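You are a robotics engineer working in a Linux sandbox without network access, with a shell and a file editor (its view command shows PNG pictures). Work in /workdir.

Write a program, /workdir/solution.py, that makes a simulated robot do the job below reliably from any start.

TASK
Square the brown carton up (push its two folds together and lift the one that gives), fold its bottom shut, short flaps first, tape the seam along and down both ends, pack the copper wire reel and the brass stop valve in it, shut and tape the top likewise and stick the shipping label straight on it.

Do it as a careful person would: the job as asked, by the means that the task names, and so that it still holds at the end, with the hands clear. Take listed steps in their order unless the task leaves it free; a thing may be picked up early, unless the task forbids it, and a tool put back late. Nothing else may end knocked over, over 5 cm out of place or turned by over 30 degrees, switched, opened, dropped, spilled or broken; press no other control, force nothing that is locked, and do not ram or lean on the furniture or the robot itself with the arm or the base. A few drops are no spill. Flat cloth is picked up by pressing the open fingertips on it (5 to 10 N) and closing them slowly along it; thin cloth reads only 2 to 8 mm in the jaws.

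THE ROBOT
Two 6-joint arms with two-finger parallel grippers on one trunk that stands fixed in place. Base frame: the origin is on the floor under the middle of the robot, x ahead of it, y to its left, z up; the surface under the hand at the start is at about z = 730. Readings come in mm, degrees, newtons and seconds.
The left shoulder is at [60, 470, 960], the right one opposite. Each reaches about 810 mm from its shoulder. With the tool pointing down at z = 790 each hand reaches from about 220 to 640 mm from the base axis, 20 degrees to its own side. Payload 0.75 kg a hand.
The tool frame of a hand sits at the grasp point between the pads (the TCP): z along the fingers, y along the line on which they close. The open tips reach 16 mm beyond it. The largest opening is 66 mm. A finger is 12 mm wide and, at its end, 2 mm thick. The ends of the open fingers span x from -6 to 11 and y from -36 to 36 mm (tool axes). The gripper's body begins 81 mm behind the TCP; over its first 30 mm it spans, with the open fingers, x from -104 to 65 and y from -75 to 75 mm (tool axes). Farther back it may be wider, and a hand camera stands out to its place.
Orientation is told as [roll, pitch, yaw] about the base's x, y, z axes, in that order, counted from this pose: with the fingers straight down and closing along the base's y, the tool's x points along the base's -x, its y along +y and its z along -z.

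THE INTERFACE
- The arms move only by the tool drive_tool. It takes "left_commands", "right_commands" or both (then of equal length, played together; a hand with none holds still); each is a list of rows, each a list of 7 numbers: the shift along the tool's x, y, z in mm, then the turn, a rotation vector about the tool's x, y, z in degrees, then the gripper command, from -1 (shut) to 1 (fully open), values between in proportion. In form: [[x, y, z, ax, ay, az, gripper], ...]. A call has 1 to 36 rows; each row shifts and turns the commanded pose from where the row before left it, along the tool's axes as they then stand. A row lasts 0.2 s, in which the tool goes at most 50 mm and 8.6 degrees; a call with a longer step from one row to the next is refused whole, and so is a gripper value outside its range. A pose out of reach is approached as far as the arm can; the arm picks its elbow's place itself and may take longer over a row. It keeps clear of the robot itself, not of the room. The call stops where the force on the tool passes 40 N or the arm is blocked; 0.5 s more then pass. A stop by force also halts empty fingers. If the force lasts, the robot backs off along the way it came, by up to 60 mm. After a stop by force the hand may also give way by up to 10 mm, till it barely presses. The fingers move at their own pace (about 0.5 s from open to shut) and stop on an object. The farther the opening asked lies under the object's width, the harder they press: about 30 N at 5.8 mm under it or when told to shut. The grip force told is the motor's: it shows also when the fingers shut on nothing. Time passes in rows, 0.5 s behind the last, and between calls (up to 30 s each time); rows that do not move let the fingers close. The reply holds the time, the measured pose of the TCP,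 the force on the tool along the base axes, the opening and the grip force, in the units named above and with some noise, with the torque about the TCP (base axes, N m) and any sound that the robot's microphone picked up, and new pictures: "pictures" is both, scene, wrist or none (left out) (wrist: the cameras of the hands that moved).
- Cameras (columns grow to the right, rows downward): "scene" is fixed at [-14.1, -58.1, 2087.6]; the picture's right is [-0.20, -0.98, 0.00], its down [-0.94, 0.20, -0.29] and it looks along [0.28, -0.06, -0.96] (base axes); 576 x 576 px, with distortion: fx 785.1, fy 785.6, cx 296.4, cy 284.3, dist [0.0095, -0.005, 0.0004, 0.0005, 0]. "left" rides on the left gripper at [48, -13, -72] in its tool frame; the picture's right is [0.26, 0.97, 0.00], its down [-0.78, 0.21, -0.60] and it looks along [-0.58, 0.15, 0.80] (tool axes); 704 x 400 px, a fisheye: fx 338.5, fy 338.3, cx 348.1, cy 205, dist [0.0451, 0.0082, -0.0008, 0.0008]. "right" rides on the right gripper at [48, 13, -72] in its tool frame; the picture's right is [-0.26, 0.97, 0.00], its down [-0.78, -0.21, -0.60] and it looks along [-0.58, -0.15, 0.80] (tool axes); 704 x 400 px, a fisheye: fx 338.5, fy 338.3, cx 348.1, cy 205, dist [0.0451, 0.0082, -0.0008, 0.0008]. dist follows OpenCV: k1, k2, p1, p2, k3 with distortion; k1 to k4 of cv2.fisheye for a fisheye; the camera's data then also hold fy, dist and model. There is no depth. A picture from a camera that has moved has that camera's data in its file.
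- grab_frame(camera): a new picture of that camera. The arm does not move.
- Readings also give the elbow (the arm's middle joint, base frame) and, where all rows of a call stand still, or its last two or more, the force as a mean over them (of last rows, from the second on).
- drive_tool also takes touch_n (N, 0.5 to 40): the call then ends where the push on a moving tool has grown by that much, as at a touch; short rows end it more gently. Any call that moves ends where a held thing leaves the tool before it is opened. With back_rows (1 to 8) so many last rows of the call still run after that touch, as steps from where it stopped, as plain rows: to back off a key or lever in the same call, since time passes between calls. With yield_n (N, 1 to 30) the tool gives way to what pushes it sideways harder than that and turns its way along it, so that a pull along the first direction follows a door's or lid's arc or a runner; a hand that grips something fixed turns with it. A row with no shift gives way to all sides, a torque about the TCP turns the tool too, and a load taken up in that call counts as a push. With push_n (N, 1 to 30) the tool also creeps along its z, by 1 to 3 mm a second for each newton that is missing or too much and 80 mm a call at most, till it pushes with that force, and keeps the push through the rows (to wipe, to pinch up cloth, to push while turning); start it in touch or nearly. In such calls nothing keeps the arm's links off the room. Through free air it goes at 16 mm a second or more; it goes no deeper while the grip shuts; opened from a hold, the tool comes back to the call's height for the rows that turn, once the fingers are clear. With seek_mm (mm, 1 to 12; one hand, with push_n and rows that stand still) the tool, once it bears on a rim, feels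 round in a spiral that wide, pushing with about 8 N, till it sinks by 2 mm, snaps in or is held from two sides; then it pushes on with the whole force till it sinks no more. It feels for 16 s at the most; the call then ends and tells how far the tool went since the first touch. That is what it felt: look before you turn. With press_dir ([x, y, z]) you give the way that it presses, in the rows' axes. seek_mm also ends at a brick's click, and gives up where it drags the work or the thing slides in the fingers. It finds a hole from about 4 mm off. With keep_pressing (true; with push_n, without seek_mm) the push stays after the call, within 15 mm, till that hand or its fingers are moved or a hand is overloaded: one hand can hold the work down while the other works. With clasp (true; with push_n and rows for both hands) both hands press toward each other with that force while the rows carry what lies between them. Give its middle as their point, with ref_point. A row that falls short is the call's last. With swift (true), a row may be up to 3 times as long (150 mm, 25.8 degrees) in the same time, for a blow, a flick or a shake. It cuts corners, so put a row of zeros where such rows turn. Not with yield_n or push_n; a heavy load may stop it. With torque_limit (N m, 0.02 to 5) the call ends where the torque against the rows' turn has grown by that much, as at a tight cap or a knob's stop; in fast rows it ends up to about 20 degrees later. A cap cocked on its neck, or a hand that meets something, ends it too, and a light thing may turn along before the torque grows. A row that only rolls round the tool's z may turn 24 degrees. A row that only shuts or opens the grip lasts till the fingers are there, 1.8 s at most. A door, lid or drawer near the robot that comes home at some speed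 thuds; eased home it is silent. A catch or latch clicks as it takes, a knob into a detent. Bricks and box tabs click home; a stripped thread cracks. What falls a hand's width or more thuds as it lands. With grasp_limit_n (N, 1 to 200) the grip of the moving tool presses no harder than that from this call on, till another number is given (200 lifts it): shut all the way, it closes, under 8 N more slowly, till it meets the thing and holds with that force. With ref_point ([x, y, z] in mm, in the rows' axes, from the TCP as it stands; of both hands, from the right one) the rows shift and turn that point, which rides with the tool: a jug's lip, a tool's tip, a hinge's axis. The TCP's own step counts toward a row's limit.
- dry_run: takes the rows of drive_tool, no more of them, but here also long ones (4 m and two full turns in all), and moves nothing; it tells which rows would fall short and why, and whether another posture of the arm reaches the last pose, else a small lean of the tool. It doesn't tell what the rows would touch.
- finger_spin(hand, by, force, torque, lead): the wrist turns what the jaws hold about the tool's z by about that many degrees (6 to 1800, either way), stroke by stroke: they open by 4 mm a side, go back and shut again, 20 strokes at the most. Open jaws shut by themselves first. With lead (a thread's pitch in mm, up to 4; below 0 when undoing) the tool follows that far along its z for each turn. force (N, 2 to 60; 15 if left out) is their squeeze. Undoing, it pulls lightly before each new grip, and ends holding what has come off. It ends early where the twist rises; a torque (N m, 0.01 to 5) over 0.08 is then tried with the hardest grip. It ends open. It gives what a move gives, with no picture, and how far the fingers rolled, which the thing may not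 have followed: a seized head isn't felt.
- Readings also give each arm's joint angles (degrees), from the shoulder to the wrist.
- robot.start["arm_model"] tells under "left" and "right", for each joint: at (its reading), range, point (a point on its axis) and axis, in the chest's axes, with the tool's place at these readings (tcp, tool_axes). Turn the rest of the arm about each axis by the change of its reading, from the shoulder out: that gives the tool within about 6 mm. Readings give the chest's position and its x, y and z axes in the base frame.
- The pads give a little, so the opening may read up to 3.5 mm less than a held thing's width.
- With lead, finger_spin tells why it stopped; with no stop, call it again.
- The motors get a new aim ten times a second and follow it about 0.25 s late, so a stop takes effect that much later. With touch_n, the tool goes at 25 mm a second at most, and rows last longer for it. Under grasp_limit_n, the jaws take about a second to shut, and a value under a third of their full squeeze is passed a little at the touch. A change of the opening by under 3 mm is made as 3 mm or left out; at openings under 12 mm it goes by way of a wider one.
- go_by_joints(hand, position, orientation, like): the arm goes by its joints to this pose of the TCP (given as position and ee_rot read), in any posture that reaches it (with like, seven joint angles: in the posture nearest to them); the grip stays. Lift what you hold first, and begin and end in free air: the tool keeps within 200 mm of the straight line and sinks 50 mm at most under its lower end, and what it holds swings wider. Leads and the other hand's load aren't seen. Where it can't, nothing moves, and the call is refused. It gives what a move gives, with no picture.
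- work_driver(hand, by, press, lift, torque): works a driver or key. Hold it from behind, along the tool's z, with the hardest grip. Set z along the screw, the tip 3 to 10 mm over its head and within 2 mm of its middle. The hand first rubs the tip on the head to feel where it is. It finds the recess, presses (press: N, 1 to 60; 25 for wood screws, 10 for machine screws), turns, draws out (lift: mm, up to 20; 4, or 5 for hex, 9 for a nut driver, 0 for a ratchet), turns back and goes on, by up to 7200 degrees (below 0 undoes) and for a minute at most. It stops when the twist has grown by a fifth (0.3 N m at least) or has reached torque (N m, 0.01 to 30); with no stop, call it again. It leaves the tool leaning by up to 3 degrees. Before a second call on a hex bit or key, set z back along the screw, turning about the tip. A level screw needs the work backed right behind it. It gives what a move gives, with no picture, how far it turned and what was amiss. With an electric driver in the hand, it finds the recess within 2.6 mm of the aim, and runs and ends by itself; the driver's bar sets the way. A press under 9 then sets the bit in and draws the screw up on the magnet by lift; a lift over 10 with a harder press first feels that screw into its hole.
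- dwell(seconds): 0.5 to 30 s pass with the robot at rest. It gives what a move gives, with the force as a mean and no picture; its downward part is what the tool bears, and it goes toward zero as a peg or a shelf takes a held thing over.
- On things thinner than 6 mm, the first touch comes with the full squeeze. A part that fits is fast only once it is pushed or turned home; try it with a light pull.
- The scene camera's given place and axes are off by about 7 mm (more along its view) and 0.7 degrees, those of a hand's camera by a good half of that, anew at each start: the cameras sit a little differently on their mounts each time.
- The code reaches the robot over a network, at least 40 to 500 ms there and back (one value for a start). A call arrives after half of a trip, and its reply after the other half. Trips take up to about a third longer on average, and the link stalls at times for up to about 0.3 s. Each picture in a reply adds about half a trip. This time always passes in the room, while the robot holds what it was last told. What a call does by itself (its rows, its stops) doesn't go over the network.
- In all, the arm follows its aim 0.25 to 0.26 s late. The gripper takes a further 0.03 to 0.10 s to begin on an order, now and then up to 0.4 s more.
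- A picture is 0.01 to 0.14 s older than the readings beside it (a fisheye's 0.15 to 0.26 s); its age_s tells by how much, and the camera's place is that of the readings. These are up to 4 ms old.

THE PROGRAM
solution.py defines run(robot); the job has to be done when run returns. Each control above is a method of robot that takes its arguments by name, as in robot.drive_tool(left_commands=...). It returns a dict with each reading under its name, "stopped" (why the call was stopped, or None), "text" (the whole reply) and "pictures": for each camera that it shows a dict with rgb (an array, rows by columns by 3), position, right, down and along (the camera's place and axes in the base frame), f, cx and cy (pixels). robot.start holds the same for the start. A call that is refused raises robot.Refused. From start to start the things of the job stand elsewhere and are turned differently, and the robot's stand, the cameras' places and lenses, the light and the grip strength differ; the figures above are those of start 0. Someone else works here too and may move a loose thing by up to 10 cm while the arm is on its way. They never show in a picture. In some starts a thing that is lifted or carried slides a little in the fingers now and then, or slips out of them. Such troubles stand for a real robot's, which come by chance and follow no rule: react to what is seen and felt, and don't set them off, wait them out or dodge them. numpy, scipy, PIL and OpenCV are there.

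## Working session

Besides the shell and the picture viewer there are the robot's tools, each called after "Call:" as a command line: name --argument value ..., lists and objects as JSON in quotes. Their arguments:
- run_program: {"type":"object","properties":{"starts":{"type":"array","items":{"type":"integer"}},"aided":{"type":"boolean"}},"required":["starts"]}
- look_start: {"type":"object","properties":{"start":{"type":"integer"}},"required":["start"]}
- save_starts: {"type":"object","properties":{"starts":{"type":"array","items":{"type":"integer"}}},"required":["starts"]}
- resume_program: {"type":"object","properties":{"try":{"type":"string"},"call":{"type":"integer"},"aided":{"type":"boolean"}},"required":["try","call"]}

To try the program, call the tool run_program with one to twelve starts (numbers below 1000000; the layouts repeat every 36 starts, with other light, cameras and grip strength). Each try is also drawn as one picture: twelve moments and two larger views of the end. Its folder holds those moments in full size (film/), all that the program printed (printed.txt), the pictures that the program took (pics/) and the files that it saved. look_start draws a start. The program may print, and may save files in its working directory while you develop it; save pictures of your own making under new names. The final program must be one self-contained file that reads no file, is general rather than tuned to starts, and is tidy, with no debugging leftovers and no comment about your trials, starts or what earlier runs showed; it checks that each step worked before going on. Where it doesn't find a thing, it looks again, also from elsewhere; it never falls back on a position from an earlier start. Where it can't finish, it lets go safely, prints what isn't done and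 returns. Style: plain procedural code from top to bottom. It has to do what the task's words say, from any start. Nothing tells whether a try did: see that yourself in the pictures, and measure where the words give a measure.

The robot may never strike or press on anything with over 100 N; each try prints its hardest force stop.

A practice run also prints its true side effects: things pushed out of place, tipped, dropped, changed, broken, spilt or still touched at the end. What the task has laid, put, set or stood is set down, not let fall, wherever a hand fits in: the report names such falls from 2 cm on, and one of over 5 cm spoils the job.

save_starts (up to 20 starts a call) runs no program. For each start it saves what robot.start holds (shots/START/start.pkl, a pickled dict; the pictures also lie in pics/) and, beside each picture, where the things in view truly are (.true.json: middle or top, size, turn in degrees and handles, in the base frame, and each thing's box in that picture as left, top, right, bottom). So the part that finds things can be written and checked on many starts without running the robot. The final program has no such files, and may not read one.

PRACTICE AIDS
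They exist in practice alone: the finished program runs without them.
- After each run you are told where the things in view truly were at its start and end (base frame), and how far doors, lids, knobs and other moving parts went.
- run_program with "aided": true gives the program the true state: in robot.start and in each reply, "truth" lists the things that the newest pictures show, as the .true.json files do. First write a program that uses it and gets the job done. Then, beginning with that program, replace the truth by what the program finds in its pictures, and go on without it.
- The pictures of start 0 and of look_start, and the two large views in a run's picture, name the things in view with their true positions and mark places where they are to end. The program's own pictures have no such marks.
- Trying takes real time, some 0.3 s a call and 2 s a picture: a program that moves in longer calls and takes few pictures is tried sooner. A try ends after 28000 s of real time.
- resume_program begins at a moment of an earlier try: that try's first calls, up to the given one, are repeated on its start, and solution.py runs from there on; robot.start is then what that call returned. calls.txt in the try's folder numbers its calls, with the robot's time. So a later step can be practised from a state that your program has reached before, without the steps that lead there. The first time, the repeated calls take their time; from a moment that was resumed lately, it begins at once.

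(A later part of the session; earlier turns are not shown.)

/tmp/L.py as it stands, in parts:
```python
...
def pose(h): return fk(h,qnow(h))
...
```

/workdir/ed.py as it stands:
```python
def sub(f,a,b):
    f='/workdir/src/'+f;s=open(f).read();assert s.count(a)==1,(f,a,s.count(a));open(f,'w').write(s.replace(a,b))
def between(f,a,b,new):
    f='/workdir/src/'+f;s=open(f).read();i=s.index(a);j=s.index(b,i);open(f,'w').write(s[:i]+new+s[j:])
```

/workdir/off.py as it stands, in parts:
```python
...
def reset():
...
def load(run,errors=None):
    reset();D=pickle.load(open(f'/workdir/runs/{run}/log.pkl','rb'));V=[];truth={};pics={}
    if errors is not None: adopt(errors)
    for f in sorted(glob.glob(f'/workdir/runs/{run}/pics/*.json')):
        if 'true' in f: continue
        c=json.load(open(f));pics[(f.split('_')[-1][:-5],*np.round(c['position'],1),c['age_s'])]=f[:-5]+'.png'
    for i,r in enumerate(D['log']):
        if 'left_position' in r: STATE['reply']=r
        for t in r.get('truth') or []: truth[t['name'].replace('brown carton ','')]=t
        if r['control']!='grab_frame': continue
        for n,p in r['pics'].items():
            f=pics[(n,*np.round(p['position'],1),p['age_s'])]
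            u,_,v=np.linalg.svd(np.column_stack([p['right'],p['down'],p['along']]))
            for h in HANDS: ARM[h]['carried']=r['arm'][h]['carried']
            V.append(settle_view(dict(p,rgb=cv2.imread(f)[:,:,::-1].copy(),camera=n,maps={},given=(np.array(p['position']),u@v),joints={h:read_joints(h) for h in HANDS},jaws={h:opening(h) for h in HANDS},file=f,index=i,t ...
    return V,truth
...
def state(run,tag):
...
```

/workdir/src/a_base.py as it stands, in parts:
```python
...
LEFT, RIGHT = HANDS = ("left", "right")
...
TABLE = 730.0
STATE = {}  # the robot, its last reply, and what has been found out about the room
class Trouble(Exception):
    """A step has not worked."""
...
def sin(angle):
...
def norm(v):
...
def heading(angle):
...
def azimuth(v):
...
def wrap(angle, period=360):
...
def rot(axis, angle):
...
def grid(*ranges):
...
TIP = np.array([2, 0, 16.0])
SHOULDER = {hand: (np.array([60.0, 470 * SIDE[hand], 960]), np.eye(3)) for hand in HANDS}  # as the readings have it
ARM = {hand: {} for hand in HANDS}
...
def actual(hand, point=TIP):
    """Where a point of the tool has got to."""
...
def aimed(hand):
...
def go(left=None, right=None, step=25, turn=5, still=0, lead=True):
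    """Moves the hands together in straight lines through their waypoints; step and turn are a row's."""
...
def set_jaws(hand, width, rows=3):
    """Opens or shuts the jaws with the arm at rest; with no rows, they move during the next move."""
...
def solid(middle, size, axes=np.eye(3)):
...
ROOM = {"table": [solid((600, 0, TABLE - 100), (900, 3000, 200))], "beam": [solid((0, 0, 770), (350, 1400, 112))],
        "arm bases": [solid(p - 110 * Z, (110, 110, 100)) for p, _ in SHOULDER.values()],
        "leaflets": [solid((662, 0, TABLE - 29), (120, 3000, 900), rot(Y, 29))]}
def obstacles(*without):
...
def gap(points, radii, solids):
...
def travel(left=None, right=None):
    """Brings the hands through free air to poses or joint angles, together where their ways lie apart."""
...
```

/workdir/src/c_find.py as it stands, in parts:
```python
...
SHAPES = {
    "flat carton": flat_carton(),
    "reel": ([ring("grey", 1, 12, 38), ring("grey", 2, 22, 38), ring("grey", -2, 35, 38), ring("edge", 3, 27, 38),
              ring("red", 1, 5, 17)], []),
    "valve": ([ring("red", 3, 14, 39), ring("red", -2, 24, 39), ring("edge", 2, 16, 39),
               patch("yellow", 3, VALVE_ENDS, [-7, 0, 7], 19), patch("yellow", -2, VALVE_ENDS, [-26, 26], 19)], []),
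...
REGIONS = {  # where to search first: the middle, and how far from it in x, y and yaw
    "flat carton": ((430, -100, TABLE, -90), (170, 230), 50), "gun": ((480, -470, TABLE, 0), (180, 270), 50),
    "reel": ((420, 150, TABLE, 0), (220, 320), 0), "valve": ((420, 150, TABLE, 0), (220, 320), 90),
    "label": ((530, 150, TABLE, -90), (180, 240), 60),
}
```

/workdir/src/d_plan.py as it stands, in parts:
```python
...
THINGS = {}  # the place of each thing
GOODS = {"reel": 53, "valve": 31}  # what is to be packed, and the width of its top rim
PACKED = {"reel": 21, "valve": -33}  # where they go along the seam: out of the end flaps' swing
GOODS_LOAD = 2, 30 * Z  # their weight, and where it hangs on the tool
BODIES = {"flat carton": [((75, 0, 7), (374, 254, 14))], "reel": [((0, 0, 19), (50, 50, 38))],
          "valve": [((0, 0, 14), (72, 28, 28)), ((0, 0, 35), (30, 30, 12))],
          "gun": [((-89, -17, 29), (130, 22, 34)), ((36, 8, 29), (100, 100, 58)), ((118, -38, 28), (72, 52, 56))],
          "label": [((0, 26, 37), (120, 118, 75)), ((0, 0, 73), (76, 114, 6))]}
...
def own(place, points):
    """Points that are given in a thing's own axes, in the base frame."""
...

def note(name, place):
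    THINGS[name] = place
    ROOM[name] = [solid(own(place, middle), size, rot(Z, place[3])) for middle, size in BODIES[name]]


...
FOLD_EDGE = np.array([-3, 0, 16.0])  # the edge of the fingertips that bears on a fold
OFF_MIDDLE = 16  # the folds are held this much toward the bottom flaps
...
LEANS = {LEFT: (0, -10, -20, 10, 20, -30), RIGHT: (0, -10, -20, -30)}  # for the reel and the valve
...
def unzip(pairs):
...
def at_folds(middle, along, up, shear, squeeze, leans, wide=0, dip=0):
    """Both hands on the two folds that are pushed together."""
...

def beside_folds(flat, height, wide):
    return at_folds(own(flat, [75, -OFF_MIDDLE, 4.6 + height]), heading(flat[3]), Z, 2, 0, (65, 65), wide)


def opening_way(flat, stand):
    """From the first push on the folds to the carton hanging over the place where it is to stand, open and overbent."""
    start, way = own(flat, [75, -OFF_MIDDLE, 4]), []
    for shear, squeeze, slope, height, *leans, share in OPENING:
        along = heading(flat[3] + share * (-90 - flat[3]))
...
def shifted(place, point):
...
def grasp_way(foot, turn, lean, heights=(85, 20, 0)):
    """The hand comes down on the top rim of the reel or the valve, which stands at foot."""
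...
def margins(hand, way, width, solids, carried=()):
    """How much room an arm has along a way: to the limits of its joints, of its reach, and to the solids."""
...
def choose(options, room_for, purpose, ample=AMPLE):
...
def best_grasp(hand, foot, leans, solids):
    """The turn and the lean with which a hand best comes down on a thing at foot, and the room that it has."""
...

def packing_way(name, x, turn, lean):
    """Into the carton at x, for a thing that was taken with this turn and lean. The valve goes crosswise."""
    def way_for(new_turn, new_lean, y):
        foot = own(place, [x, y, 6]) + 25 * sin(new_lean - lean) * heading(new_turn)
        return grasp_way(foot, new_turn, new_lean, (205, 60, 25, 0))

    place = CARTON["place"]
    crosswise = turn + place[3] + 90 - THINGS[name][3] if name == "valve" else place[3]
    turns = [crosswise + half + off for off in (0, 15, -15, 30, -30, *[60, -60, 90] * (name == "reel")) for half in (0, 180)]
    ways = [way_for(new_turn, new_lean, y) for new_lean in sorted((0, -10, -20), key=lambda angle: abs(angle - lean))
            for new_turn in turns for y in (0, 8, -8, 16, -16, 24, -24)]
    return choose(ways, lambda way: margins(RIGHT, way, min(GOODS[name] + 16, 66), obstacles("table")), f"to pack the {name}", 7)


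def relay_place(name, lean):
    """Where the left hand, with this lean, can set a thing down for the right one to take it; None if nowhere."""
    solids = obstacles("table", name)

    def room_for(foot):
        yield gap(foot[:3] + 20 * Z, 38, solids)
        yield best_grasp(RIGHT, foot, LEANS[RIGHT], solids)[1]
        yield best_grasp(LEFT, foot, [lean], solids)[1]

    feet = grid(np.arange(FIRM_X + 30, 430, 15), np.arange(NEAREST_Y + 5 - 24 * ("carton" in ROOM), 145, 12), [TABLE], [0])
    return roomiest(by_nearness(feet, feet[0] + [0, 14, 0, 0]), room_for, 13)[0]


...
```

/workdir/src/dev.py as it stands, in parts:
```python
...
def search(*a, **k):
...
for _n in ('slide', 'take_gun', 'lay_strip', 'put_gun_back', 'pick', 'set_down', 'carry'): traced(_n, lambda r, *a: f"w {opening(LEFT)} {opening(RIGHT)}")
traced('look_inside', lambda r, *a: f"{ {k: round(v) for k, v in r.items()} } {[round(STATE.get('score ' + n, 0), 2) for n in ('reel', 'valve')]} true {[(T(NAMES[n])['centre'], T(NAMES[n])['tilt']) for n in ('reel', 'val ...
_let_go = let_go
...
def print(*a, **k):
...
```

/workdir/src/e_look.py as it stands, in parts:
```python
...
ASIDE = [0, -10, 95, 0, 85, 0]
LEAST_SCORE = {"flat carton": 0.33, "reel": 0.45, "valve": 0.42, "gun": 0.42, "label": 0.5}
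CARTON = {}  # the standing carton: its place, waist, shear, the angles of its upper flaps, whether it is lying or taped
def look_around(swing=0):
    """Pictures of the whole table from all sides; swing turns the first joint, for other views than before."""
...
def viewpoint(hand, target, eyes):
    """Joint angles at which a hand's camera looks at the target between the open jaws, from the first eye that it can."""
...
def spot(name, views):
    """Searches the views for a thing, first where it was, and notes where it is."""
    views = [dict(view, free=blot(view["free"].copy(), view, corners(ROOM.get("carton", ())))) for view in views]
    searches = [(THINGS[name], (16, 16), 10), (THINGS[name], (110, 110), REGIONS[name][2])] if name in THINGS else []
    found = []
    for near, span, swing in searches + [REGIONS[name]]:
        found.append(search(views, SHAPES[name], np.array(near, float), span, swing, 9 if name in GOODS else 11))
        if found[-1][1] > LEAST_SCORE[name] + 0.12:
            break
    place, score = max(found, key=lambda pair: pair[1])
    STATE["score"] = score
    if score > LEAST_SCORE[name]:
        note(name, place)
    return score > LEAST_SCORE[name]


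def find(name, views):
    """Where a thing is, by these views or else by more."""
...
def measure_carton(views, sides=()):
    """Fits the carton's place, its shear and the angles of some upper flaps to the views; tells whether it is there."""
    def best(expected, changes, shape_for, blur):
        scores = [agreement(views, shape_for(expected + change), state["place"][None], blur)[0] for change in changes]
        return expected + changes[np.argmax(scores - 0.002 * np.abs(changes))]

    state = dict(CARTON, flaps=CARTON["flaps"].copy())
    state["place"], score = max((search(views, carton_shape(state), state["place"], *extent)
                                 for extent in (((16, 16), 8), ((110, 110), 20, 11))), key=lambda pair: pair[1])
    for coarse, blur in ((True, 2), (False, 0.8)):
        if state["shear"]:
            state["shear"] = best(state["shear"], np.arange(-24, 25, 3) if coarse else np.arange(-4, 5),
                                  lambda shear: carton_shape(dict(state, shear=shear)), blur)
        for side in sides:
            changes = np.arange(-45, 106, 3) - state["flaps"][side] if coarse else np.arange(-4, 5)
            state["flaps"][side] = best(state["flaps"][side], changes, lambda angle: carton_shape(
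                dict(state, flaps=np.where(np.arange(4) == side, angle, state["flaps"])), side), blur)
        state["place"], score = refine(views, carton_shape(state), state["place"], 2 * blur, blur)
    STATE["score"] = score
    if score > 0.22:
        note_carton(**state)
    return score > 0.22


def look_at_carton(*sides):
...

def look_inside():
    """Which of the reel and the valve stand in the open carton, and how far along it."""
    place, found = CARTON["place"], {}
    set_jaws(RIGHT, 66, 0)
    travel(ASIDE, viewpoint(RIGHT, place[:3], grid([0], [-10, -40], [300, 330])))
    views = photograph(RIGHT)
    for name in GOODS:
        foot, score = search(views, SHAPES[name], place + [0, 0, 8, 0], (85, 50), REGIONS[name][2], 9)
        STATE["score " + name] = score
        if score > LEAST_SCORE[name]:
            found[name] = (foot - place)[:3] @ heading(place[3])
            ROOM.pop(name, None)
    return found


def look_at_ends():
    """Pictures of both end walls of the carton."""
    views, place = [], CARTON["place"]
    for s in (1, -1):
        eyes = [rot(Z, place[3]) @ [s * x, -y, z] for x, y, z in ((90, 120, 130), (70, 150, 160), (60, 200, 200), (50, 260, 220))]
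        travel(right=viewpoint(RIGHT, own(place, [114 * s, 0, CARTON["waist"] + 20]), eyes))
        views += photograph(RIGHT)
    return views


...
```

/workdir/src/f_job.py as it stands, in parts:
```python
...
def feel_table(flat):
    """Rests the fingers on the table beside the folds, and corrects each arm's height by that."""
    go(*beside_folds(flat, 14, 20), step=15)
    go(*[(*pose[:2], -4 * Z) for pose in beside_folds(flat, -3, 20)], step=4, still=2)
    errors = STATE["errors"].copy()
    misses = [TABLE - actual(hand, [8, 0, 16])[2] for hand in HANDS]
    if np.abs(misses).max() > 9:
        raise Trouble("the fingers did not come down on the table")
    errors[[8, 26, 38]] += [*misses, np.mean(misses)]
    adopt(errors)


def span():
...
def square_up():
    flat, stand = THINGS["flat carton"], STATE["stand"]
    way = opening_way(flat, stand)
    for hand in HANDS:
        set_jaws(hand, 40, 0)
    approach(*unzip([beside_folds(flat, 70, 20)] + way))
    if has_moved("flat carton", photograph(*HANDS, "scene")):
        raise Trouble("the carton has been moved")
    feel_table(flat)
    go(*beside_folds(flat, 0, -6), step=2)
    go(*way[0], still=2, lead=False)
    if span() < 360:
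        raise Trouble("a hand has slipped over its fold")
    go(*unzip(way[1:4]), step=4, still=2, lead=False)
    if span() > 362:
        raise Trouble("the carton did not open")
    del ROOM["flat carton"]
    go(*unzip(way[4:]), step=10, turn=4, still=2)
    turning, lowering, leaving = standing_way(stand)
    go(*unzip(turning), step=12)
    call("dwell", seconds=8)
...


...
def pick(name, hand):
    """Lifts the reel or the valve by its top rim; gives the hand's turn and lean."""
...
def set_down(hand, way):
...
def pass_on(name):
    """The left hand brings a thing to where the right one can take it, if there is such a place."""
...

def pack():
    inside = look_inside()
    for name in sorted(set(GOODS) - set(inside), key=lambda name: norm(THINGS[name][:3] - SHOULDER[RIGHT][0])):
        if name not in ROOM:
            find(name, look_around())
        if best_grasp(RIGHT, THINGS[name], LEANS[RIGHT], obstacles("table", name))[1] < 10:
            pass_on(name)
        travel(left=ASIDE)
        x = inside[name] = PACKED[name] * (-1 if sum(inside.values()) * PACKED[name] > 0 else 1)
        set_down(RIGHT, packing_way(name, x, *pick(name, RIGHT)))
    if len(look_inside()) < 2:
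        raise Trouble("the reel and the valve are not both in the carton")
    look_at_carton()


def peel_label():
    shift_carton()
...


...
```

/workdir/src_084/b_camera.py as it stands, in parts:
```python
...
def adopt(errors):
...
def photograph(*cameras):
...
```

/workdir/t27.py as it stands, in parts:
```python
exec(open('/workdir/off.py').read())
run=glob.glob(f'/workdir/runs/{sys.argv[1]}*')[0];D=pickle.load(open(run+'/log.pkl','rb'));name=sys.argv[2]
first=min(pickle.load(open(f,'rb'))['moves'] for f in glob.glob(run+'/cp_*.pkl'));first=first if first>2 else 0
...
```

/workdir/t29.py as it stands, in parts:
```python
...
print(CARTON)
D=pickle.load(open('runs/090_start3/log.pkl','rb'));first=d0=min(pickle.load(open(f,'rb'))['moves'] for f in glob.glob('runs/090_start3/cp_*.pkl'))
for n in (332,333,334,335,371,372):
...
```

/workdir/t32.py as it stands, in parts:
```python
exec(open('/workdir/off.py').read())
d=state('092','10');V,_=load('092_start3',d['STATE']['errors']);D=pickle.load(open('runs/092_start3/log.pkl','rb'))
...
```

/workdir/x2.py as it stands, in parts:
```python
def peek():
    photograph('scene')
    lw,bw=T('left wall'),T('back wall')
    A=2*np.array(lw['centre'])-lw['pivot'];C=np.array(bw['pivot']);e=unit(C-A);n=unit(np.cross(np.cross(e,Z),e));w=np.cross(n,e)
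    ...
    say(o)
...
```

```bash
cd /workdir; python3 sm.py 093 | cut -c1-200; grep -hE "tape_shown|peel_label|look_inside" runs/093*/say.txt | cut -c1-170
```

```text
##### 093_start0
== 0 call 2 t2.1
   spot flat carton [ 448. -163.  -92.] err [5.2, 0.1, 0.1] sc 0.68
   spot reel [314. 127.   0.] err [4.2, -0.1, -87.0] sc 0.77
   spot valve [415.   3. -77.] err [3.9, -0.4, 8.2] sc 0.77
   spot gun [ 423. -570.    6.] err [5.6, -0.0, -0.2] sc 0.77
   spot label [ 550.   59. -120.] err [4.9, -0.1, -0.5] sc 0.83
== 1 call 33 t81.7
   spot valve [416.   3. -96.] err [5.1, -0.4, -10.7] sc 0.83
   spot valve [416.   3. -94.] err [5.1, -0.4, -8.7] sc 0.87
   spot flat carton [ 448. -163.  -92.] err [5.2, -0.2, -0.1] sc 0.57
   spot flat carton [ 449. -162.  -92.] err [5.6, 0.8, 0.2] sc 0.61
   spot flat carton [ 374. -160.  -91.] err [4.1, 0.0, 0.0] sc 0.59
   spot flat carton [ 374. -161.  -91.] err [4.5, -1.4, 0.3] sc 0.57
   seen True [379.3, -124.7] yaw 30.5 sh 10 fl [0. 0. 0. 0.] sc 0.42 err [4.8, -0.7, 0.5] true sh 10 [ 0. -0.  0.  0.] z126
== 2 call 83 t265.5
!! moved #85 brown carton [325.0, -65.0, 856.0] -150.0 -> [325.0, -52.0, 856.0] -145.0 tilt 90 hand 135
   seen True [367.1, -115.5] yaw 37.4 sh 5 fl [ 0. 87.  0.  0.] sc 0.42 err [5.1, -0.5, -0.6] true sh 2 [ 0. 86. -1.  0.] z126
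!! moved #95 brown carton [313.0, -56.0, 856.0] -142.0 -> [303.0, -67.0, 856.0] -143.0 tilt 90 hand 139
   #96 t323.2 stopped in row 3 (right hand): the held thing left the tool; the commanded pose is now the measured one 
!! moved #101 brown carton [309.0, -67.0, 856.0] -141.0 -> [321.0, -59.0, 856.0] -141.0 tilt 90 hand 206
   seen True [376.3, -116.8] yaw 38.8 sh 2 fl [93. 87.  0.  0.] sc 0.44 err [4.8, 0.2, -0.2] true sh 2 [91. 86. -1.  0.] z126
   seen True [413.6, -110.0] yaw 0.4 sh 2 fl [93. 87.  0.  0.] sc 0.48 err [4.1, 0.0, 0.4] true sh 3 [91. 86. -1.  0.] z126
== 3 call 120 t385.1
   seen True [412.6, -116.5] yaw 1.2 sh 0 fl [90. 90. 90. 90.] sc 0.44 err [3.6, 0.0, 0.2] true sh 1 [103.  98.  91.  91.] z126
   spot gun [ 424. -567.    5.] err [6.6, 3.1, -0.6] sc 0.73
   spot gun [ 424. -567.    6.] err [7.0, 2.7, -0.0] sc 0.68
   seen True [413.1, -112.0] yaw 2.5 sh 0 fl [90. 90. 90. 90.] sc 0.36 err [3.6, 0.5, 0.5] true sh 1 [94. 93. 90. 90.] z126
== 4 call 179 t571.5
   seen True [391.5, -141.5] yaw 4.8 sh 0 fl [90. 90. 90. 90.] sc 0.37 err [5.0, -0.0, -0.1] true sh 0 [90. 90. 90. 90.] z114
   seen True [405.5, -139.7] yaw 5.4 sh 0 fl [0. 0. 0. 0.] sc 0.40 err [5.5, -0.2, 0.4] true sh -1 [0. 0. 1. 1.] z52
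== 5 call 197 t641.0
   seen True [405.0, -139.6] yaw 4.7 sh 0 fl [  0.   0. -27. -29.] sc 0.47 err [4.5, 0.4, -0.3] true sh -1 [  0.   0. -26. -29.] z52
== 6 call 205 t666.8
   spot valve [390.  68. -78.] err [4.0, 0.1, 4.2] sc 0.91
   spot valve [390.  69. -81.] err [4.0, 0.7, 1.2] sc 0.94
   spot valve [314.  44. -78.] err [3.9, 0.1, 73.2] sc 0.54
   spot valve [ 314.   44. -136.] err [3.9, 0.1, 15.4] sc 0.88
   spot reel [314. 128.  13.] err [3.7, 1.1, -73.8] sc 0.74
   spot reel [314. 128.  23.] err [3.7, 1.1, -64.3] sc 0.74
   seen True [404.5, -139.6] yaw 4.9 sh 0 fl [  0.   0. -27. -29.] sc 0.41 err [4.0, -0.1, -0.1] true sh -1 [  0.   0. -26. -29.] z52
== 7 call 269 t837.0
!! moved #272 copper wire reel [422.0, -124.0, 755.0] 178.0 -> [414.0, -123.0, 755.0] 178.0 tilt 4 hand 131
!! moved #272 brass stop valve [366.0, -163.0, 758.0] 95.0 -> [382.0, -161.0, 755.0] 99.0 tilt 34 hand 100
   #272 t858.9 stopped in row 3 (right hand): the held thing left the tool; the commanded pose is now the measured one 
   seen True [407.2, -137.8] yaw 5.2 sh 0 fl [  0.  86. -27. -29.] sc 0.47 err [4.8, 0.7, -0.8] true sh -1 [  0.  85. -26. -29.] z52
   #284 t898.0 stopped in row 3 (right hand): the held thing left the tool; the commanded pose is now the measured one 
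   seen True [400.9, -140.2] yaw 4.7 sh 0 fl [ 90.  86. -27. -29.] sc 0.50 err [4.4, 0.3, -0.3] true sh -1 [ 89.  85. -26. -29.] z52
== 8 call 293 t915.6
   seen True [402.9, -143.7] yaw 6.0 sh 0 fl [90. 90. 90. 90.] sc 0.38 err [5.9, -0.2, 0.0] true sh -1 [ 98. 102.  91.  91.] z52
   spot gun [ 432. -561.    6.] err [6.2, 2.2, -0.3] sc 0.72
   spot gun [ 432. -560.    6.] err [5.9, 2.6, -0.5] sc 0.73
   spot gun [ 433. -562.    7.] err [6.6, 0.9, 0.9] sc 0.69
   seen True [402.9, -145.8] yaw 6.4 sh 0 fl [90. 90. 90. 90.] sc 0.30 err [4.9, -0.3, -0.6] true sh -1 [95. 93. 91. 90.] z52
== 9 call 354 t1105.7
!! moved #365 shipping label [547.0, 57.0, 811.0] -120.0 -> [438.0, 122.0, 899.0] -121.0 tilt 36 hand 59
== 10 call 366 t1138.3
   seen True [402.9, -146.2] yaw 6.6 sh 0 fl [90. 90. 90. 90.] sc 0.30 err [4.9, -0.2, -0.4] true sh -1 [93. 92. 90. 90.] z52
   stick_label #384 [4.0, 0.0, 0.0, 0.0] sc 0.80 true [400.0, -116.0, 835.0] -83.0
   end: == 11 call 385 t1228.9
##### 093_start4
== 0 call 2 t1.8
   spot gun [ 448. -504.    5.] err [4.0, 3.6, -0.1] sc 0.77
== 1 call 33 t72.0
   spot valve [386.  52.  -8.] err [2.2, 1.6, -14.0] sc 0.70
   spot valve [386.  52.  17.] err [1.7, 1.6, 11.0] sc 0.81
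   spot flat carton [ 418. -126.  -90.] err [-2.0, 3.9, 0.4] sc 0.46
   spot flat carton [ 392. -148. -100.] err [3.7, 2.1, -0.0] sc 0.48
   spot flat carton [ 392. -147. -100.] err [3.7, 3.1, -0.1] sc 0.43
   spot flat carton [ 386. -150. -101.] err [3.8, 1.3, 0.3] sc 0.47
== 2 call 93 t248.1
!! moved #95 brown carton [341.0, -143.0, 856.0] -150.0 -> [346.0, -129.0, 856.0] -146.0 tilt 90 hand 137
!! moved #109 brown carton [325.0, -144.0, 856.0] -142.0 -> [334.0, -138.0, 856.0] -142.0 tilt 90 hand 206
   seen True [414.7, -110.0] yaw -0.4 sh 3 fl [88. 83.  0.  0.] sc 0.41 err [3.7, 1.0, -0.4] true sh 2 [87. 84. -1.  0.] z126
== 3 call 128 t365.0
   seen True [414.7, -115.0] yaw 2.3 sh 0 fl [90. 90. 90. 90.] sc 0.39 err [3.7, 0.5, 0.3] true sh 0 [99. 99. 91. 91.] z126
   spot gun [ 449. -504.    5.] err [5.1, 3.6, -0.3] sc 0.69
   spot gun [ 449. -505.    5.] err [5.4, 2.9, 0.2] sc 0.64
   seen True [414.3, -110.5] yaw 3.5 sh 0 fl [90. 90. 90. 90.] sc 0.32 err [3.8, 2.0, 0.5] true sh 0 [93. 93. 90. 90.] z126
== 4 call 181 t522.4
   seen True [392.1, -139.0] yaw 5.0 sh 0 fl [90. 90. 90. 90.] sc 0.36 err [3.6, 2.0, 0.2] true sh 0 [90. 90. 90. 90.] z114
== 6 call 207 t611.5
   spot valve [313.  76. -15.] err [1.3, 0.2, -15.0] sc 0.84
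   spot valve [313.  76. -13.] err [0.8, -0.4, -13.0] sc 0.85
== 7 call 257 t729.3
   seen True [403.3, -138.6] yaw 5.0 sh 0 fl [  0.  87. -26. -27.] sc 0.47 err [3.8, 0.9, 0.0] true sh -0 [  1.  86. -25. -28.] z52
== 8 call 277 t797.2
   seen True [400.4, -146.5] yaw 6.3 sh 0 fl [90. 90. 90. 90.] sc 0.37 err [4.4, 0.0, 0.3] true sh -0 [102. 102.  91.  91.] z52
   spot gun [ 459. -500.    6.] err [4.7, 2.4, -0.2] sc 0.69
   spot gun [ 459. -500.    6.] err [4.7, 2.4, -0.5] sc 0.69
   spot gun [ 459. -499.    7.] err [5.0, 2.8, 1.3] sc 0.64
   seen True [400.8, -149.6] yaw 7.2 sh 0 fl [90. 90. 90. 90.] sc 0.30 err [3.8, 0.4, 0.2] true sh -0 [92. 92. 90. 90.] z52
== 9 call 336 t968.7
!! moved #345 shipping label [516.0, 105.0, 811.0] -89.0 -> [390.0, 105.0, 900.0] -89.0 tilt 35 hand 57
== 10 call 346 t997.1
   seen True [401.1, -149.9] yaw 7.4 sh 0 fl [90. 90. 90. 90.] sc 0.29 err [3.6, 0.6, 0.4] true sh 0 [90. 90. 90. 90.] z52
   stick_label #362 [3.0, 1.0, 0.0, 0.0] sc 0.81 true [398.0, -119.0, 835.0] -83.0
   end: == 11 call 363 t1078.6
##### 093_start5
== 0 call 2 t2.0
   spot flat carton [463. -57. -87.] err [3.0, 3.6, -0.4] sc 0.64
   spot reel [315.  97.   0.] err [1.8, 3.6, 0.0] sc 0.75
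   spot valve [498. 131.  84.] err [2.2, 3.9, -7.2] sc 0.71
   spot gun [ 468. -473.    7.] err [4.6, 3.2, 0.3] sc 0.79
   spot label [567. 140. -89.] err [2.1, 3.7, 0.2] sc 0.85
== 1 call 33 t77.0
   spot flat carton [463. -57. -87.] err [3.0, 4.0, -0.4] sc 0.57
   spot flat carton [463. -56. -88.] err [2.7, 5.0, -0.7] sc 0.57
   spot flat carton [438. -92. -97.] err [2.5, 4.6, -0.1] sc 0.62
   spot flat carton [437. -92. -97.] err [2.2, 4.9, -0.2] sc 0.58
   spot flat carton [430. -98. -98.] err [2.6, 3.7, 0.1] sc 0.61
== 2 call 79 t217.2
!! moved #81 brown carton [332.0, -64.0, 856.0] -154.0 -> [342.0, -51.0, 856.0] -152.0 tilt 90 hand 136
!! moved #91 brown carton [324.0, -56.0, 856.0] -149.0 -> [317.0, -62.0, 856.0] -148.0 tilt 90 hand 134
   #92 t272.2 stopped in row 3 (right hand): the held thing left the tool; the commanded pose is now the measured one 
!! moved #97 brown carton [318.0, -63.0, 856.0] -148.0 -> [329.0, -56.0, 856.0] -148.0 tilt 90 hand 205
== 3 call 116 t326.1
   spot gun [ 467. -471.    7.] err [4.3, 5.3, 0.3] sc 0.70
   spot gun [ 467. -470.    7.] err [3.6, 6.0, -0.1] sc 0.68
   seen True [415.7, -110.3] yaw 2.0 sh 0 fl [90. 90. 90. 90.] sc 0.34 err [2.2, 3.7, 0.0] true sh 1 [94. 93. 90. 90.] z126
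== 5 call 196 t576.4
   seen True [403.4, -139.3] yaw 4.7 sh 0 fl [  0.   0. -27. -30.] sc 0.45 err [2.4, 3.7, -0.3] true sh -1 [  0.   0. -26. -29.] z52
== 6 call 204 t600.7
   spot valve [499. 132.  97.] err [2.8, 5.0, 5.7] sc 0.83
   spot valve [499. 131.  91.] err [2.8, 4.4, -0.2] sc 0.89
   spot valve [313.  64. 111.] err [1.8, 1.6, 88.7] sc 0.55
   spot valve [312.  65. 111.] err [0.6, 2.8, 88.7] sc 0.56
!! moved #246 copper wire reel [424.0, -128.0, 755.0] 24.0 -> [441.0, -123.0, 755.0] 23.0 tilt 6 hand 75
   seen True [418.2, -135.2] yaw 4.7 sh 0 fl [  0.   0. -27. -30.] sc 0.39 err [2.2, 4.3, -0.3] true sh -1 [  0.   0. -26. -29.] z52
== 7 call 254 t726.1
   #257 t745.9 stopped in row 2 (right hand): the held thing left the tool; the commanded pose is now the measured one 
   #280 t819.4 stopped in row 3 (right hand): the held thing left the tool; the commanded pose is now the measured one 
   seen True [418.5, -133.9] yaw 5.4 sh 0 fl [  0.   8. -27. -30.] sc 0.40 err [3.0, 3.6, -0.6] true sh -1 [  0. 138. -26. -29.] z52
!! a short flap does not stay down [('fold_flaps', 1619), ('fold_end_flaps', 1561)]
== t1 call 289 t835.9
   spot gun [ 476. -466.    8.] err [4.9, 3.1, 0.2] sc 0.82
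   spot label [567. 140. -89.] err [1.8, 4.0, 0.5] sc 0.87
   #338 t962.2 stopped in row 3 (right hand): the held thing left the tool; the commanded pose is now the measured one 
   #350 t998.7 stopped in row 2 (right hand): the held thing left the tool; the commanded pose is now the measured one 
!! a short flap does not stay down [('fold_flaps', 1619), ('fold_end_flaps', 1561)]
== t2 call 360 t1017.1
   spot gun [ 476. -466.    8.] err [4.9, 3.5, 0.0] sc 0.82
   spot label [567. 140. -89.] err [1.8, 3.7, 0.2] sc 0.87
   #399 t1107.7 stopped in row 2 (right hand): the held thing left the tool; the commanded pose is now the measured one 
   #412 t1146.3 stopped in row 2 (right hand): the held thing left the tool; the commanded pose is now the measured one 
   #425 t1184.2 stopped in row 2 (right hand): the held thing left the tool; the commanded pose is now the measured one 
!! a short flap does not stay down [('fold_flaps', 1619), ('fold_end_flaps', 1561)]
== t3 call 435 t1202.5
   spot gun [ 476. -466.    8.] err [4.9, 3.1, 0.0] sc 0.82
   spot label [567. 140. -89.] err [1.8, 4.0, 0.2] sc 0.86
   #474 t1288.9 stopped in row 2 (right hand): the held thing left the tool; the commanded pose is now the measured one 
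   #487 t1326.9 stopped in row 3 (right hand): the held thing left the tool; the commanded pose is now the measured one 
!! a short flap does not stay down [('fold_flaps', 1619), ('fold_end_flaps', 1561)]
== t4 call 506 t1378.3
ERR KeyboardInterrupt() [('accomplish', 1913), ('print', 2030)]
   end: == err call 506 t1378.3
##### 093_start6
== 0 call 2 t1.9
   spot flat carton [ 416. -132.  -90.] err [-4.4, -2.3, -0.4] sc 0.62
   spot valve [396.  19.  -3.] err [-2.6, -3.1, -5.0] sc 0.66
   spot gun [ 437. -508.    4.] err [-7.3, -0.5, -1.1] sc 0.73
== 1 call 33 t75.7
   spot valve [396.  18.   8.] err [-3.2, -3.6, 6.0] sc 0.87
   spot valve [395.  18.   5.] err [-3.8, -4.2, 3.0] sc 0.89
   spot flat carton [ 412. -134.  -91.] err [-7.5, -4.0, -0.7] sc 0.53
   spot flat carton [ 411. -133.  -91.] err [-8.9, -2.7, -0.7] sc 0.46
   spot flat carton [ 392. -146. -101.] err [-6.0, 0.5, -0.8] sc 0.52
   spot flat carton [ 392. -148. -100.] err [-6.2, -2.1, -0.5] sc 0.42
   spot flat carton [ 385. -147. -100.] err [-7.2, 0.1, -0.2] sc 0.54
   spot flat carton [ 387. -151. -101.] err [-5.1, -4.0, -0.6] sc 0.49
!! the carton has slipped from between the hands [('erect', 1860), ('square_up', 1548)]
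== t1 call 86 t249.6
   spot valve [314.  67.  30.] err [-3.1, -1.0, -4.1] sc 0.65
   spot gun [ 437. -510.    4.] err [-6.6, -1.9, -0.6] sc 0.75
   spot flat carton [ 395. -107. -102.] err [-4.9, -1.0, -0.7] sc 0.65
   spot flat carton [ 395. -106. -101.] err [-4.9, -0.3, -0.3] sc 0.47
   spot flat carton [ 383. -146. -101.] err [-5.9, 0.1, -0.8] sc 0.58
   spot flat carton [ 384. -149. -101.] err [-4.5, -2.6, -1.1] sc 0.56
!! a hand has slipped over its fold [('erect', 1860), ('square_up', 1538)]
== t2 call 142 t363.7
   spot gun [ 438. -510.    4.] err [-6.3, -1.9, -0.6] sc 0.75
   spot flat carton [ 407. -103. -100.] err [-3.8, -2.2, -0.1] sc 0.71
   spot flat carton [ 406. -101. -100.] err [-4.9, -0.2, -0.2] sc 0.56
   spot flat carton [ 406. -104. -100.] err [-5.2, -2.6, -0.1] sc 0.48
   spot flat carton [ 386. -146. -101.] err [-5.2, -0.5, -0.2] sc 0.55
   spot flat carton [ 386. -148. -101.] err [-4.8, -3.3, 0.0] sc 0.47
   spot flat carton [ 385. -145. -101.] err [-4.8, -0.2, -0.6] sc 0.58
!! the carton has slipped from between the hands [('erect', 1860), ('square_up', 1548)]
== t3 call 214 t531.3
   spot valve [314.  67.  29.] err [-3.1, -1.0, -5.1] sc 0.66
   spot gun [ 437. -510.    4.] err [-7.0, -1.5, -0.7] sc 0.76
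   spot flat carton [ 393. -105. -102.] err [-4.6, -1.0, -1.1] sc 0.61
   spot flat carton [ 392. -107. -102.] err [-5.6, -3.0, -1.2] sc 0.50
   spot flat carton [ 382. -146. -101.] err [-4.9, -0.9, -0.5] sc 0.57
   spot flat carton [ 383. -148. -101.] err [-3.9, -3.3, -0.8] sc 0.55
!! a hand has slipped over its fold [('erect', 1860), ('square_up', 1538)]
== t4 call 270 t655.3
ERR KeyboardInterrupt() [('accomplish', 1913), ('print', 2030)]
   end: == err call 270 t655.3
   tape_shown #179 [74. 77. 77. 71. 67. 63. 56. 44. 37. 31. 26. 23. 25. 23. 23. 23. 37. 42. 53. 66. 76. 69. 64.]
   look_inside #207 {} [np.float64(0.15), np.float64(0.09)] true [([310.0, 127.0, 749.0], 0), ([386.0, 68.0, 750.0], 0)]
   look_inside #265 {'reel': 21, 'valve': -37} [np.float64(0.69), np.float64(0.73)] true [([422.0, -124.0, 755.0], 5), ([366.0, -163.0, 758.0], 0)]
   tape_shown #354 [66. 67. 66. 61. 54. 51. 47. 40. 38. 32. 28. 26. 26. 27. 26. 25. 26. 75. 69. 66. 77. 72. 76.]
   peel_label #366 [2.2, 0.0] sc 0.68
   tape_shown #181 [73. 78. 78. 77. 73. 69. 67. 63. 60. 58. 57. 62. 66. 72. 76. 77. 77. 69. 65. 63. 77. 69. 69.]
   look_inside #209 {} [np.float64(0.15), np.float64(0.07)] true [([314.0, 155.0, 749.0], 0), ([312.0, 76.0, 750.0], 0)]
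   look_inside #253 {'reel': 24, 'valve': -30} [np.float64(0.63), np.float64(0.85)] true [([425.0, -127.0, 755.0], 6), ([368.0, -119.0, 756.0], 4)]
   tape_shown #336 [71. 74. 71. 68. 65. 63. 58. 53. 50. 46. 41. 39. 37. 35. 43. 53. 61. 74. 66. 64. 73. 72. 73.]
   peel_label #346 [1.0, 1.3] sc 0.66
   tape_shown #178 [78. 73. 74. 68. 63. 54. 50. 41. 34. 29. 25. 22. 25. 21. 20. 25. 31. 76. 70. 71. 75. 71. 75.]
   look_inside #206 {} [np.float64(0.17), np.float64(0.09)] true [([313.0, 93.0, 749.0], 0), ([496.0, 127.0, 750.0], 0)]
   look_inside #250 {'reel': 40, 'valve': -21} [np.float64(0.55), np.float64(0.59)] true [([441.0, -123.0, 755.0], 6), ([391.0, -140.0, 775.0], 38)]
```

```bash
cd /workdir; export OMP_NUM_THREADS=1 OPENBLAS_NUM_THREADS=1; grep -E "span|feel|place|^==" runs/093_start6/say.txt | cut -c1-90 | tr '\n' ';'; echo; for s in 0 4 5; do grep -E "span|feel" runs/093_start$s/say.txt | cut -c1-90 | tr '\n' ';'; echo; done; cat > t33.py <<'E'
"""t33.py RUN A B: fingertips in the true flat carton's axes"""
exec(open('/workdir/off.py').read())
run=glob.glob(f'/workdir/runs/{sys.argv[1]}*')[0];D=pickle.load(open(run+'/log.pkl','rb'));reset();tr={}
cps=sorted(pickle.load(open(f,'rb'))['moves'] for f in glob.glob(run+'/cp_*.pkl'));first=cps[0] if cps and cps[0]>2 else 0
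for i,r in enumerate(D['log']):
    n=i+first
    for t in r.get('truth') or []: tr[t['name'].replace('brown carton ','')]=dict(t,n=n)
    if not int(sys.argv[2])<=n<=int(sys.argv[3]) or r['control'] in('grab_frame','start'): continue
    STATE['reply']=r
    for h in HANDS: ARM[h].update(r['arm'][h])
    c=tr['brown carton'];R=rot(Z,c['yaw']);o=np.r_[c['centre'][:2],TABLE]
    print(f"#{n}",c['centre'],c['yaw'],c['tilt'],tr['left wall'].get('now'),*[f"{h[0]} aim{((aimed(h)[0]+aimed(h)[1]@FOLD_EDGE-o)@R).round()} is{(actual(h,FOLD_EDGE)-o)@R} F{np.array(r[h+'_force']).round()}" for h in HANDS],r.get('heard') or '')
E
python3 t33.py 093_start6 74 86;python3 t33.py 093_start6 137 142; python3 t33.py 093_start4 74 84
```

```text
== 0 call 2 t1.9;== 1 call 33 t75.7;   relay_place #33 [315.  67.   0.] m13;   relay_place #42 [315.  67.   0.] m13;   work_place #47 [ 415. -110.    0.] m25;   standing_place #47 [ 380. -200.   30.] m18;   squaring_place #51 [ 380. -150. -100.] m12;   feel_table #79 [2.1, 0.8];   span #81 362.0;   span #82 303.4;   span #86 126.2;== t1 call 86 t249.6;   work_place #118 [ 415. -110.    0.] m25;   standing_place #118 [ 380. -200.   30.] m18;   squaring_place #123 [ 380. -150. -100.] m12;   feel_table #140 [2.0, 0.9];   span #142 317.6;== t2 call 142 t363.7;   work_place #174 [ 415. -110.    0.] m25;   standing_place #174 [ 380. -200.   30.] m18;   squaring_place #179 [ 380. -150. -100.] m12;   feel_table #207 [2.0, 0.8];   span #209 361.1;   span #210 299.1;   span #214 123.8;== t3 call 214 t531.3;   work_place #246 [ 415. -110.    0.] m25;   standing_place #246 [ 380. -200.   30.] m18;   squaring_place #251 [ 380. -150. -100.] m12;   feel_table #268 [1.9, 0.6];   span #270 309.5;== t4 call 270 t655.3;== err call 270 t655.3;
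   feel_table #70 [-2.6, -1.0];   span #72 368.8;   span #73 342.0;   span #77 162.4;
   feel_table #79 [0.6, 0.7];   span #81 368.8;   span #82 341.2;   span #86 162.5;
   feel_table #66 [-0.6, -0.2];   span #68 368.9;   span #69 340.0;   span #73 161.9;
#74 [392.0, -147.0, 732.0] -100.0 0 2.0 l aim[-119.  -23.   75.] is[-120.4  -21.6   76.8] F[ 9. -9. -3.] r aim[271. -24.  75.] is[271.5 -26.   73.9] F[ 1. -1.  2.] 
#78 [392.0, -147.0, 732.0] -100.0 0 2.0 l aim[-119.  -23.   19.] is[-120.3  -23.4   21.1] F[-2.  3.  2.] r aim[271. -24.  19.] is[271.7 -29.2  17.1] F[-4. -1.  3.] 
#79 [392.0, -147.0, 732.0] -100.0 0 2.0 l aim[-119.  -23.    2.] is[-122.   -23.8    2.7] F[-6.  9.  9.] r aim[271. -24.   2.] is[271.8 -24.5   3. ] F[-9. -3. 21.] 
#80 [396.0, -144.0, 732.0] -100.0 0 2.0 l aim[-102.  -26.    5.] is[-106.2  -22.8    7.2] F[-6. 10.  4.] r aim[262. -27.   5.] is[262.9 -25.3   5.5] F[-2. -2.  1.] 
#81 [396.0, -143.0, 732.0] -100.0 0 2.0 l aim[-104.  -26.    4.] is[-99.9 -22.7  10.6] F[ 3. 13.  6.] r aim[266. -27.   4.] is[262.1 -24.2   6.3] F[ -3. -15.   1.] 
#82 [394.0, -128.0, 761.0] -100.0 15 2.0 l aim[-73. -21.   6.] is[-43.4 -33.3  33. ] F[2. 4. 6.] r aim[263. -23. 102.] is[252.3 -25.2 100.2] F[-1. -5. -5.] 
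#83 [400.0, -106.0, 732.0] -101.0 0 2.0 l aim[ 17. -17. 238.] is[ 42.6 -45.2 245.4] F[ 6. -9. -2.] r aim[174.  14. 238.] is[155.2  -0.4 243.2] F[ 1. -1.  2.] 
#84 [400.0, -106.0, 732.0] -101.0 0 2.0 l aim[ 17. -17. 249.] is[ 42.1 -45.  255.8] F[ 5. -9. -3.] r aim[175.  14. 249.] is[157.1  -0.8 251.5] F[1. 0. 2.] 
#85 [400.0, -106.0, 732.0] -101.0 0 2.0 l aim[ 17. -17. 253.] is[ 41.4 -43.6 257.3] F[ 2. -2.  2.] r aim[175.  14. 253.] is[158.4   0.7 253.6] F[0. 0. 1.] 
#86 [400.0, -106.0, 732.0] -101.0 0 2.0 l aim[ 17. -17. 253.] is[ 40.6 -44.4 254.4] F[ 0. -0.  1.] r aim[175.  14. 253.] is[158.6   0.3 252.9] F[0. 1. 2.] 
#139 [389.0, -146.0, 732.0] -100.0 0 2.0 l aim[-119.  -20.   19.] is[-119.8  -21.1   22.7] F[-2.  3.  2.] r aim[271. -26.  19.] is[270.4 -29.8  19.9] F[-2. -0.  2.] 
#140 [389.0, -146.0, 732.0] -100.0 0 2.0 l aim[-119.  -20.    2.] is[-120.5  -21.2    4.7] F[-6.  8. 10.] r aim[271. -26.   2.] is[270.9 -23.2   4.6] F[-10.  -6.  28.] 
#141 [391.0, -142.0, 732.0] -101.0 0 2.0 l aim[-102.  -23.    5.] is[-105.1  -21.6    7.8] F[-6. 10.  2.] r aim[262. -22.   5.] is[263.6 -17.5   6.3] F[-1. -4. -1.] 
#142 [388.0, -126.0, 732.0] -99.0 0 2.0 l aim[-90. -14.   4.] is[-55.  -41.3  14.1] F[1. 1. 1.] r aim[280. -26.   4.] is[262.2 -27.5   9.3] F[-1. -2. -3.] 
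#74 [382.0, -151.0, 732.0] -101.0 0 2.0 l aim[-122.  -15.   75.] is[-123.7  -14.1   75.4] F[  8. -10.  -3.] r aim[268. -11.  75.] is[267.3 -12.7  74.1] F[ 1. -0.  2.] 
#78 [382.0, -151.0, 732.0] -101.0 0 2.0 l aim[-122.  -15.   19.] is[-122.6  -12.9   21.4] F[ 0. -0.  2.] r aim[268. -11.  19.] is[267.6 -12.8  18.7] F[-1. -0.  3.] 
#79 [382.0, -151.0, 732.0] -101.0 0 2.0 l aim[-122.  -15.    2.] is[-124.3  -13.8    3.5] F[-8. 11. 13.] r aim[268. -11.   2.] is[268.8 -11.1   3.2] F[-9. -5. 24.] 
#80 [382.0, -147.0, 732.0] -101.0 0 2.0 l aim[-105.  -14.    5.] is[-110.7   -9.5    5.1] F[-4.  8.  3.] r aim[259. -11.   5.] is[258.8  -8.2   5.6] F[-2. -2.  2.] 
#81 [383.0, -148.0, 733.0] -101.0 0 2.0 l aim[-109.  -15.    4.] is[-110.6   -9.4    5.9] F[ 5. 14.  2.] r aim[261. -12.   4.] is[258.2  -9.2   6.6] F[ -4. -16.  -2.] 
#82 [380.0, -169.0, 739.0] -102.0 4 46.0 l aim[-113.  -18.    6.] is[-111.5   -9.    18.1] F[ 4. 11.  1.] r aim[223.  -9. 102.] is[218.7  -6.6 104.2] F[ -2. -11.   2.] 
#83 [398.0, -204.0, 891.0] -90.0 43 135.0 l aim[-84.  -3. 238.] is[-83.1  -7.1 237.5] F[ 6.  5. -3.] r aim[ 76.  -3. 238.] is[ 77.   -1.3 239. ] F[  2. -14.   2.] 
#84 [397.0, -202.0, 902.0] -91.0 44 135.0 l aim[-82.  -3. 249.] is[-81.6  -7.1 250.1] F[ 3.  8. -3.] r aim[ 78.  -1. 249.] is[ 79.9   1.1 249.6] F[  1. -14.   0.] 
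```

```bash
cd /workdir; export OMP_NUM_THREADS=1 OPENBLAS_NUM_THREADS=1; python3 - <<'E'
from ed import *
# squaring
sub('d_plan.py','''def beside_folds(flat, height, wide):
    return at_folds(own(flat, [75, -OFF_MIDDLE, 4.6 + height]), heading(flat[3]), Z, 2, 0, (65, 65), wide)
''','''def beside_folds(flat, height, wide):
    return at_folds(own(flat, [75, -OFF_MIDDLE, 4.6 + height]), heading(flat[3]), Z, 2, 0, (65, 65), wide)


def pressed(pair, *forces):
    """A pair of waypoints at which the hands also press down."""
    return [(p, axes, push - force * Z) for (p, axes, push), force in zip(pair, forces)]
''')
sub('f_job.py','''    go(*[(*pose[:2], -4 * Z) for pose in beside_folds(flat, -3, 20)], step=4, still=2)''','''    go(*pressed(beside_folds(flat, -3, 20), 4, 4), step=4, still=2)''')
between('f_job.py','''    go(*beside_folds(flat, 0, -6), step=2)''','''    del ROOM["flat carton"]''','''    go(*pressed(beside_folds(flat, -1, -6), 2.5, 1), step=2)
    go(*pressed(way[0], 3, 1), still=2, lead=False)
    if span() < 364:
        raise Trouble("a hand has slipped over its fold")
    go(*unzip([pressed(pair, force, 0) for pair, force in zip(way[1:4], (3, 2, 0))]), step=4, still=2, lead=False)
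    if abs(span() - 342) > 16:
        raise Trouble("the carton did not open")
''')
# valve's turn
sub('e_look.py','''[(THINGS[name], (16, 16), 10), (''','''[(THINGS[name], (16, 16), 90 if name == "valve" else 10), (''')
sub('e_look.py','np.arange(-45, 106, 3)','np.arange(-45, 142, 3)')
between('e_look.py','''def look_inside():''','''def look_at_ends():''','''def look_inside():
    """The places of the reel and the valve, as far as they stand in the open carton."""
    place, found = CARTON["place"], {}
    set_jaws(RIGHT, 66, 0)
    for x in (0, -40, 30):
        travel(ASIDE, viewpoint(RIGHT, place[:3], grid([x], [-10, -40], [300, 330])))
        views = photograph(RIGHT)
        for name in set(GOODS) - set(found):
            foot, score = search(views, SHAPES[name], place + [0, 0, 6, 0], (85, 50), REGIONS[name][2], 9)
            STATE["score " + name] = score
            if score > LEAST_SCORE[name]:
                found[name] = foot
                ROOM.pop(name, None)
        if all(name in found or name in ROOM for name in GOODS):
            break
    return found


''')
sub('d_plan.py','''def note(name, place):
    THINGS[name] = place
    ROOM[name] = [solid(own(place, middle), size, rot(Z, place[3])) for middle, size in BODIES[name]]
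''','''def body(name, place):
    return [solid(own(place, middle), size, rot(Z, place[3])) for middle, size in BODIES[name]]


def note(name, place):
    THINGS[name], ROOM[name] = place, body(name, place)
''')
sub('d_plan.py','{"reel": 21, "valve": -33}','{"reel": 22, "valve": -29}')
between('d_plan.py','''def packing_way(''','''def relay_place(''','''def packing_way(name, inside, turn, lean):
    """Into the carton, beside what is inside, for a thing that was taken with this turn and lean. The valve goes crosswise."""
    def way_for(goal, new_turn, new_lean):
        return grasp_way(goal[:3] + 25 * sin(new_lean - lean) * heading(new_turn), new_turn, new_lean, (205, 60, 25, 0))

    def room_for(option):
        both = {**inside, name: option[0]}
        if len(both) == 2:
            yield 1 + max(gap(both["reel"][:3] + 20 * Z, 27, body("valve", both["valve"])), -0.5)
        yield from margins(RIGHT, way_for(*option), min(GOODS[name] + 16, 66), obstacles("table"))

    place = CARTON["place"]
    crosswise = turn + place[3] + 90 - THINGS[name][3] if name == "valve" else place[3]
    options = [(shifted(place, [s * PACKED[name], y, 6]) + [0, 0, 0, 90 + off], crosswise + half + off, new_lean)
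               for s in (1, -1)[:1 + len(inside)] for new_lean in sorted((0, -10, -20), key=lambda angle: abs(angle - lean))
               for off in (0, 15, -15, 30, -30, *[60, -60, 90] * (name == "reel")) for half in (0, 180)
               for y in (0, 8, -8, 16, -16, 24, -24)]
    return way_for(*choose(options, room_for, f"to pack the {name}", 7))


''')
between('f_job.py','''def pack():''','''def peel_label():''','''def pack():
    inside = look_inside()
    for name in sorted(set(GOODS) - set(inside), key=lambda name: norm(THINGS[name][:3] - SHOULDER[RIGHT][0])):
        if name not in ROOM:
            find(name, look_around())
        if best_grasp(RIGHT, THINGS[name], LEANS[RIGHT], obstacles("table", name))[1] < 10:
            pass_on(name)
        travel(left=ASIDE)
        set_down(RIGHT, packing_way(name, inside, *pick(name, RIGHT)))
        inside = look_inside()
        if name not in inside:
            raise Trouble(f"the {name} is not in the carton")
    look_at_carton()


''')
sub('dev.py','''{ {k: round(v) for k, v in r.items()} }''','''{ {k: ((v - CARTON['place'])[:3] @ rot(Z, CARTON['place'][3]))[:2].round().tolist() + [round(v[3])] for k, v in r.items()} }''')
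E
cat > t30.py <<'E'
exec(open('/workdir/off.py').read())
d=state('093_start0','6');adopt(STATE['errors']);del ROOM['reel'],ROOM['valve'];P=CARTON['place']
loc=lambda w:((w[-1][0]+w[-1][1]@TIP-P[:3])@rot(Z,P[3]))[:2].round()
for lean in (0,-20,-30):
    t=time.time()
    w=packing_way('reel',{},60,lean);reel=np.r_[(w[-1][0]+w[-1][1]@TIP)[:2],736,0];print(lean,'reel',loc(w),round(STATE['margin']))
    for a in range(0,180,30):
        THINGS['valve'][3]=a
        w=packing_way('valve',{'reel':reel},60,lean);print('  ',loc(w),round(STATE['margin']),end=';')
    print()
    for a in range(0,180,30):
        THINGS['valve'][3]=a
        w=packing_way('valve',{},60,lean);v=np.r_[(w[-1][0]+w[-1][1]@TIP)[:2],736,a+azimuth(-w[-1][1][:,0])-60];print('  ',loc(w),round(wrap(v[3]-P[3]-90,180)),end='')
        w=packing_way('reel',{'valve':v},60,lean);print(loc(w),round(STATE['margin']),end=';')
    print(time.time()-t)
E
python3 t30.py
```

```text
0 reel [22.  0.] 7
   [-29.  -0.] 7;   [-29.   8.] 5;   [-28.  -4.] 6;   [-27.   4.] 7;   [-27.  -4.] 7;   [-29.  -0.] 7;
   [-29.  -0.] 30[18. 17.] 7;   [-29.  -0.] 30[18. 17.] 7;   [-27.   4.] -30[22. -4.] 5;   [-27.   4.] 0[22.  0.] 7;   [-29.  -0.] -30[22. -4.] 5;   [-29.  -0.] 0[22.  0.] 7;6.275969743728638
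-20 reel [22. 16.] 7
   [-29.  24.] 7;   [-29.  24.] 7;   [-29.  24.] 6;   [-29. -16.] 7;   [-29. -16.] 7;   [-20.   0.] 7;
   [-29.  24.] -15[22. 16.] 7;   [-29.  24.] 0[22. 16.] 7;   [-29. -24.] -15[ 22. -24.] 7;   [-29. -16.] 0[22. 16.] 7;   [-29. -16.] 30[22. 16.] 7;   [-20.   0.] 0[18. -9.] 2;3.6135170459747314
-30 reel [24. 12.] 7
   [-32.  19.] 7;   [-31.  28.] 7;   [-30.  28.] 7;   [-31. -12.] 7;   [-31. -12.] 7;   [-17.  -0.] 7;
   [-32.  19.] -15[24. 12.] 7;   [-31.  28.] 0[24. 12.] 7;   [-30.  28.] 15[24. 20.] 7;   [-31. -12.] 0[24. 12.] 7;   [-31. -12.] 30[24. 12.] 7;   [-17.  -0.] 0[26.  0.] 0;3.7720282077789307
```

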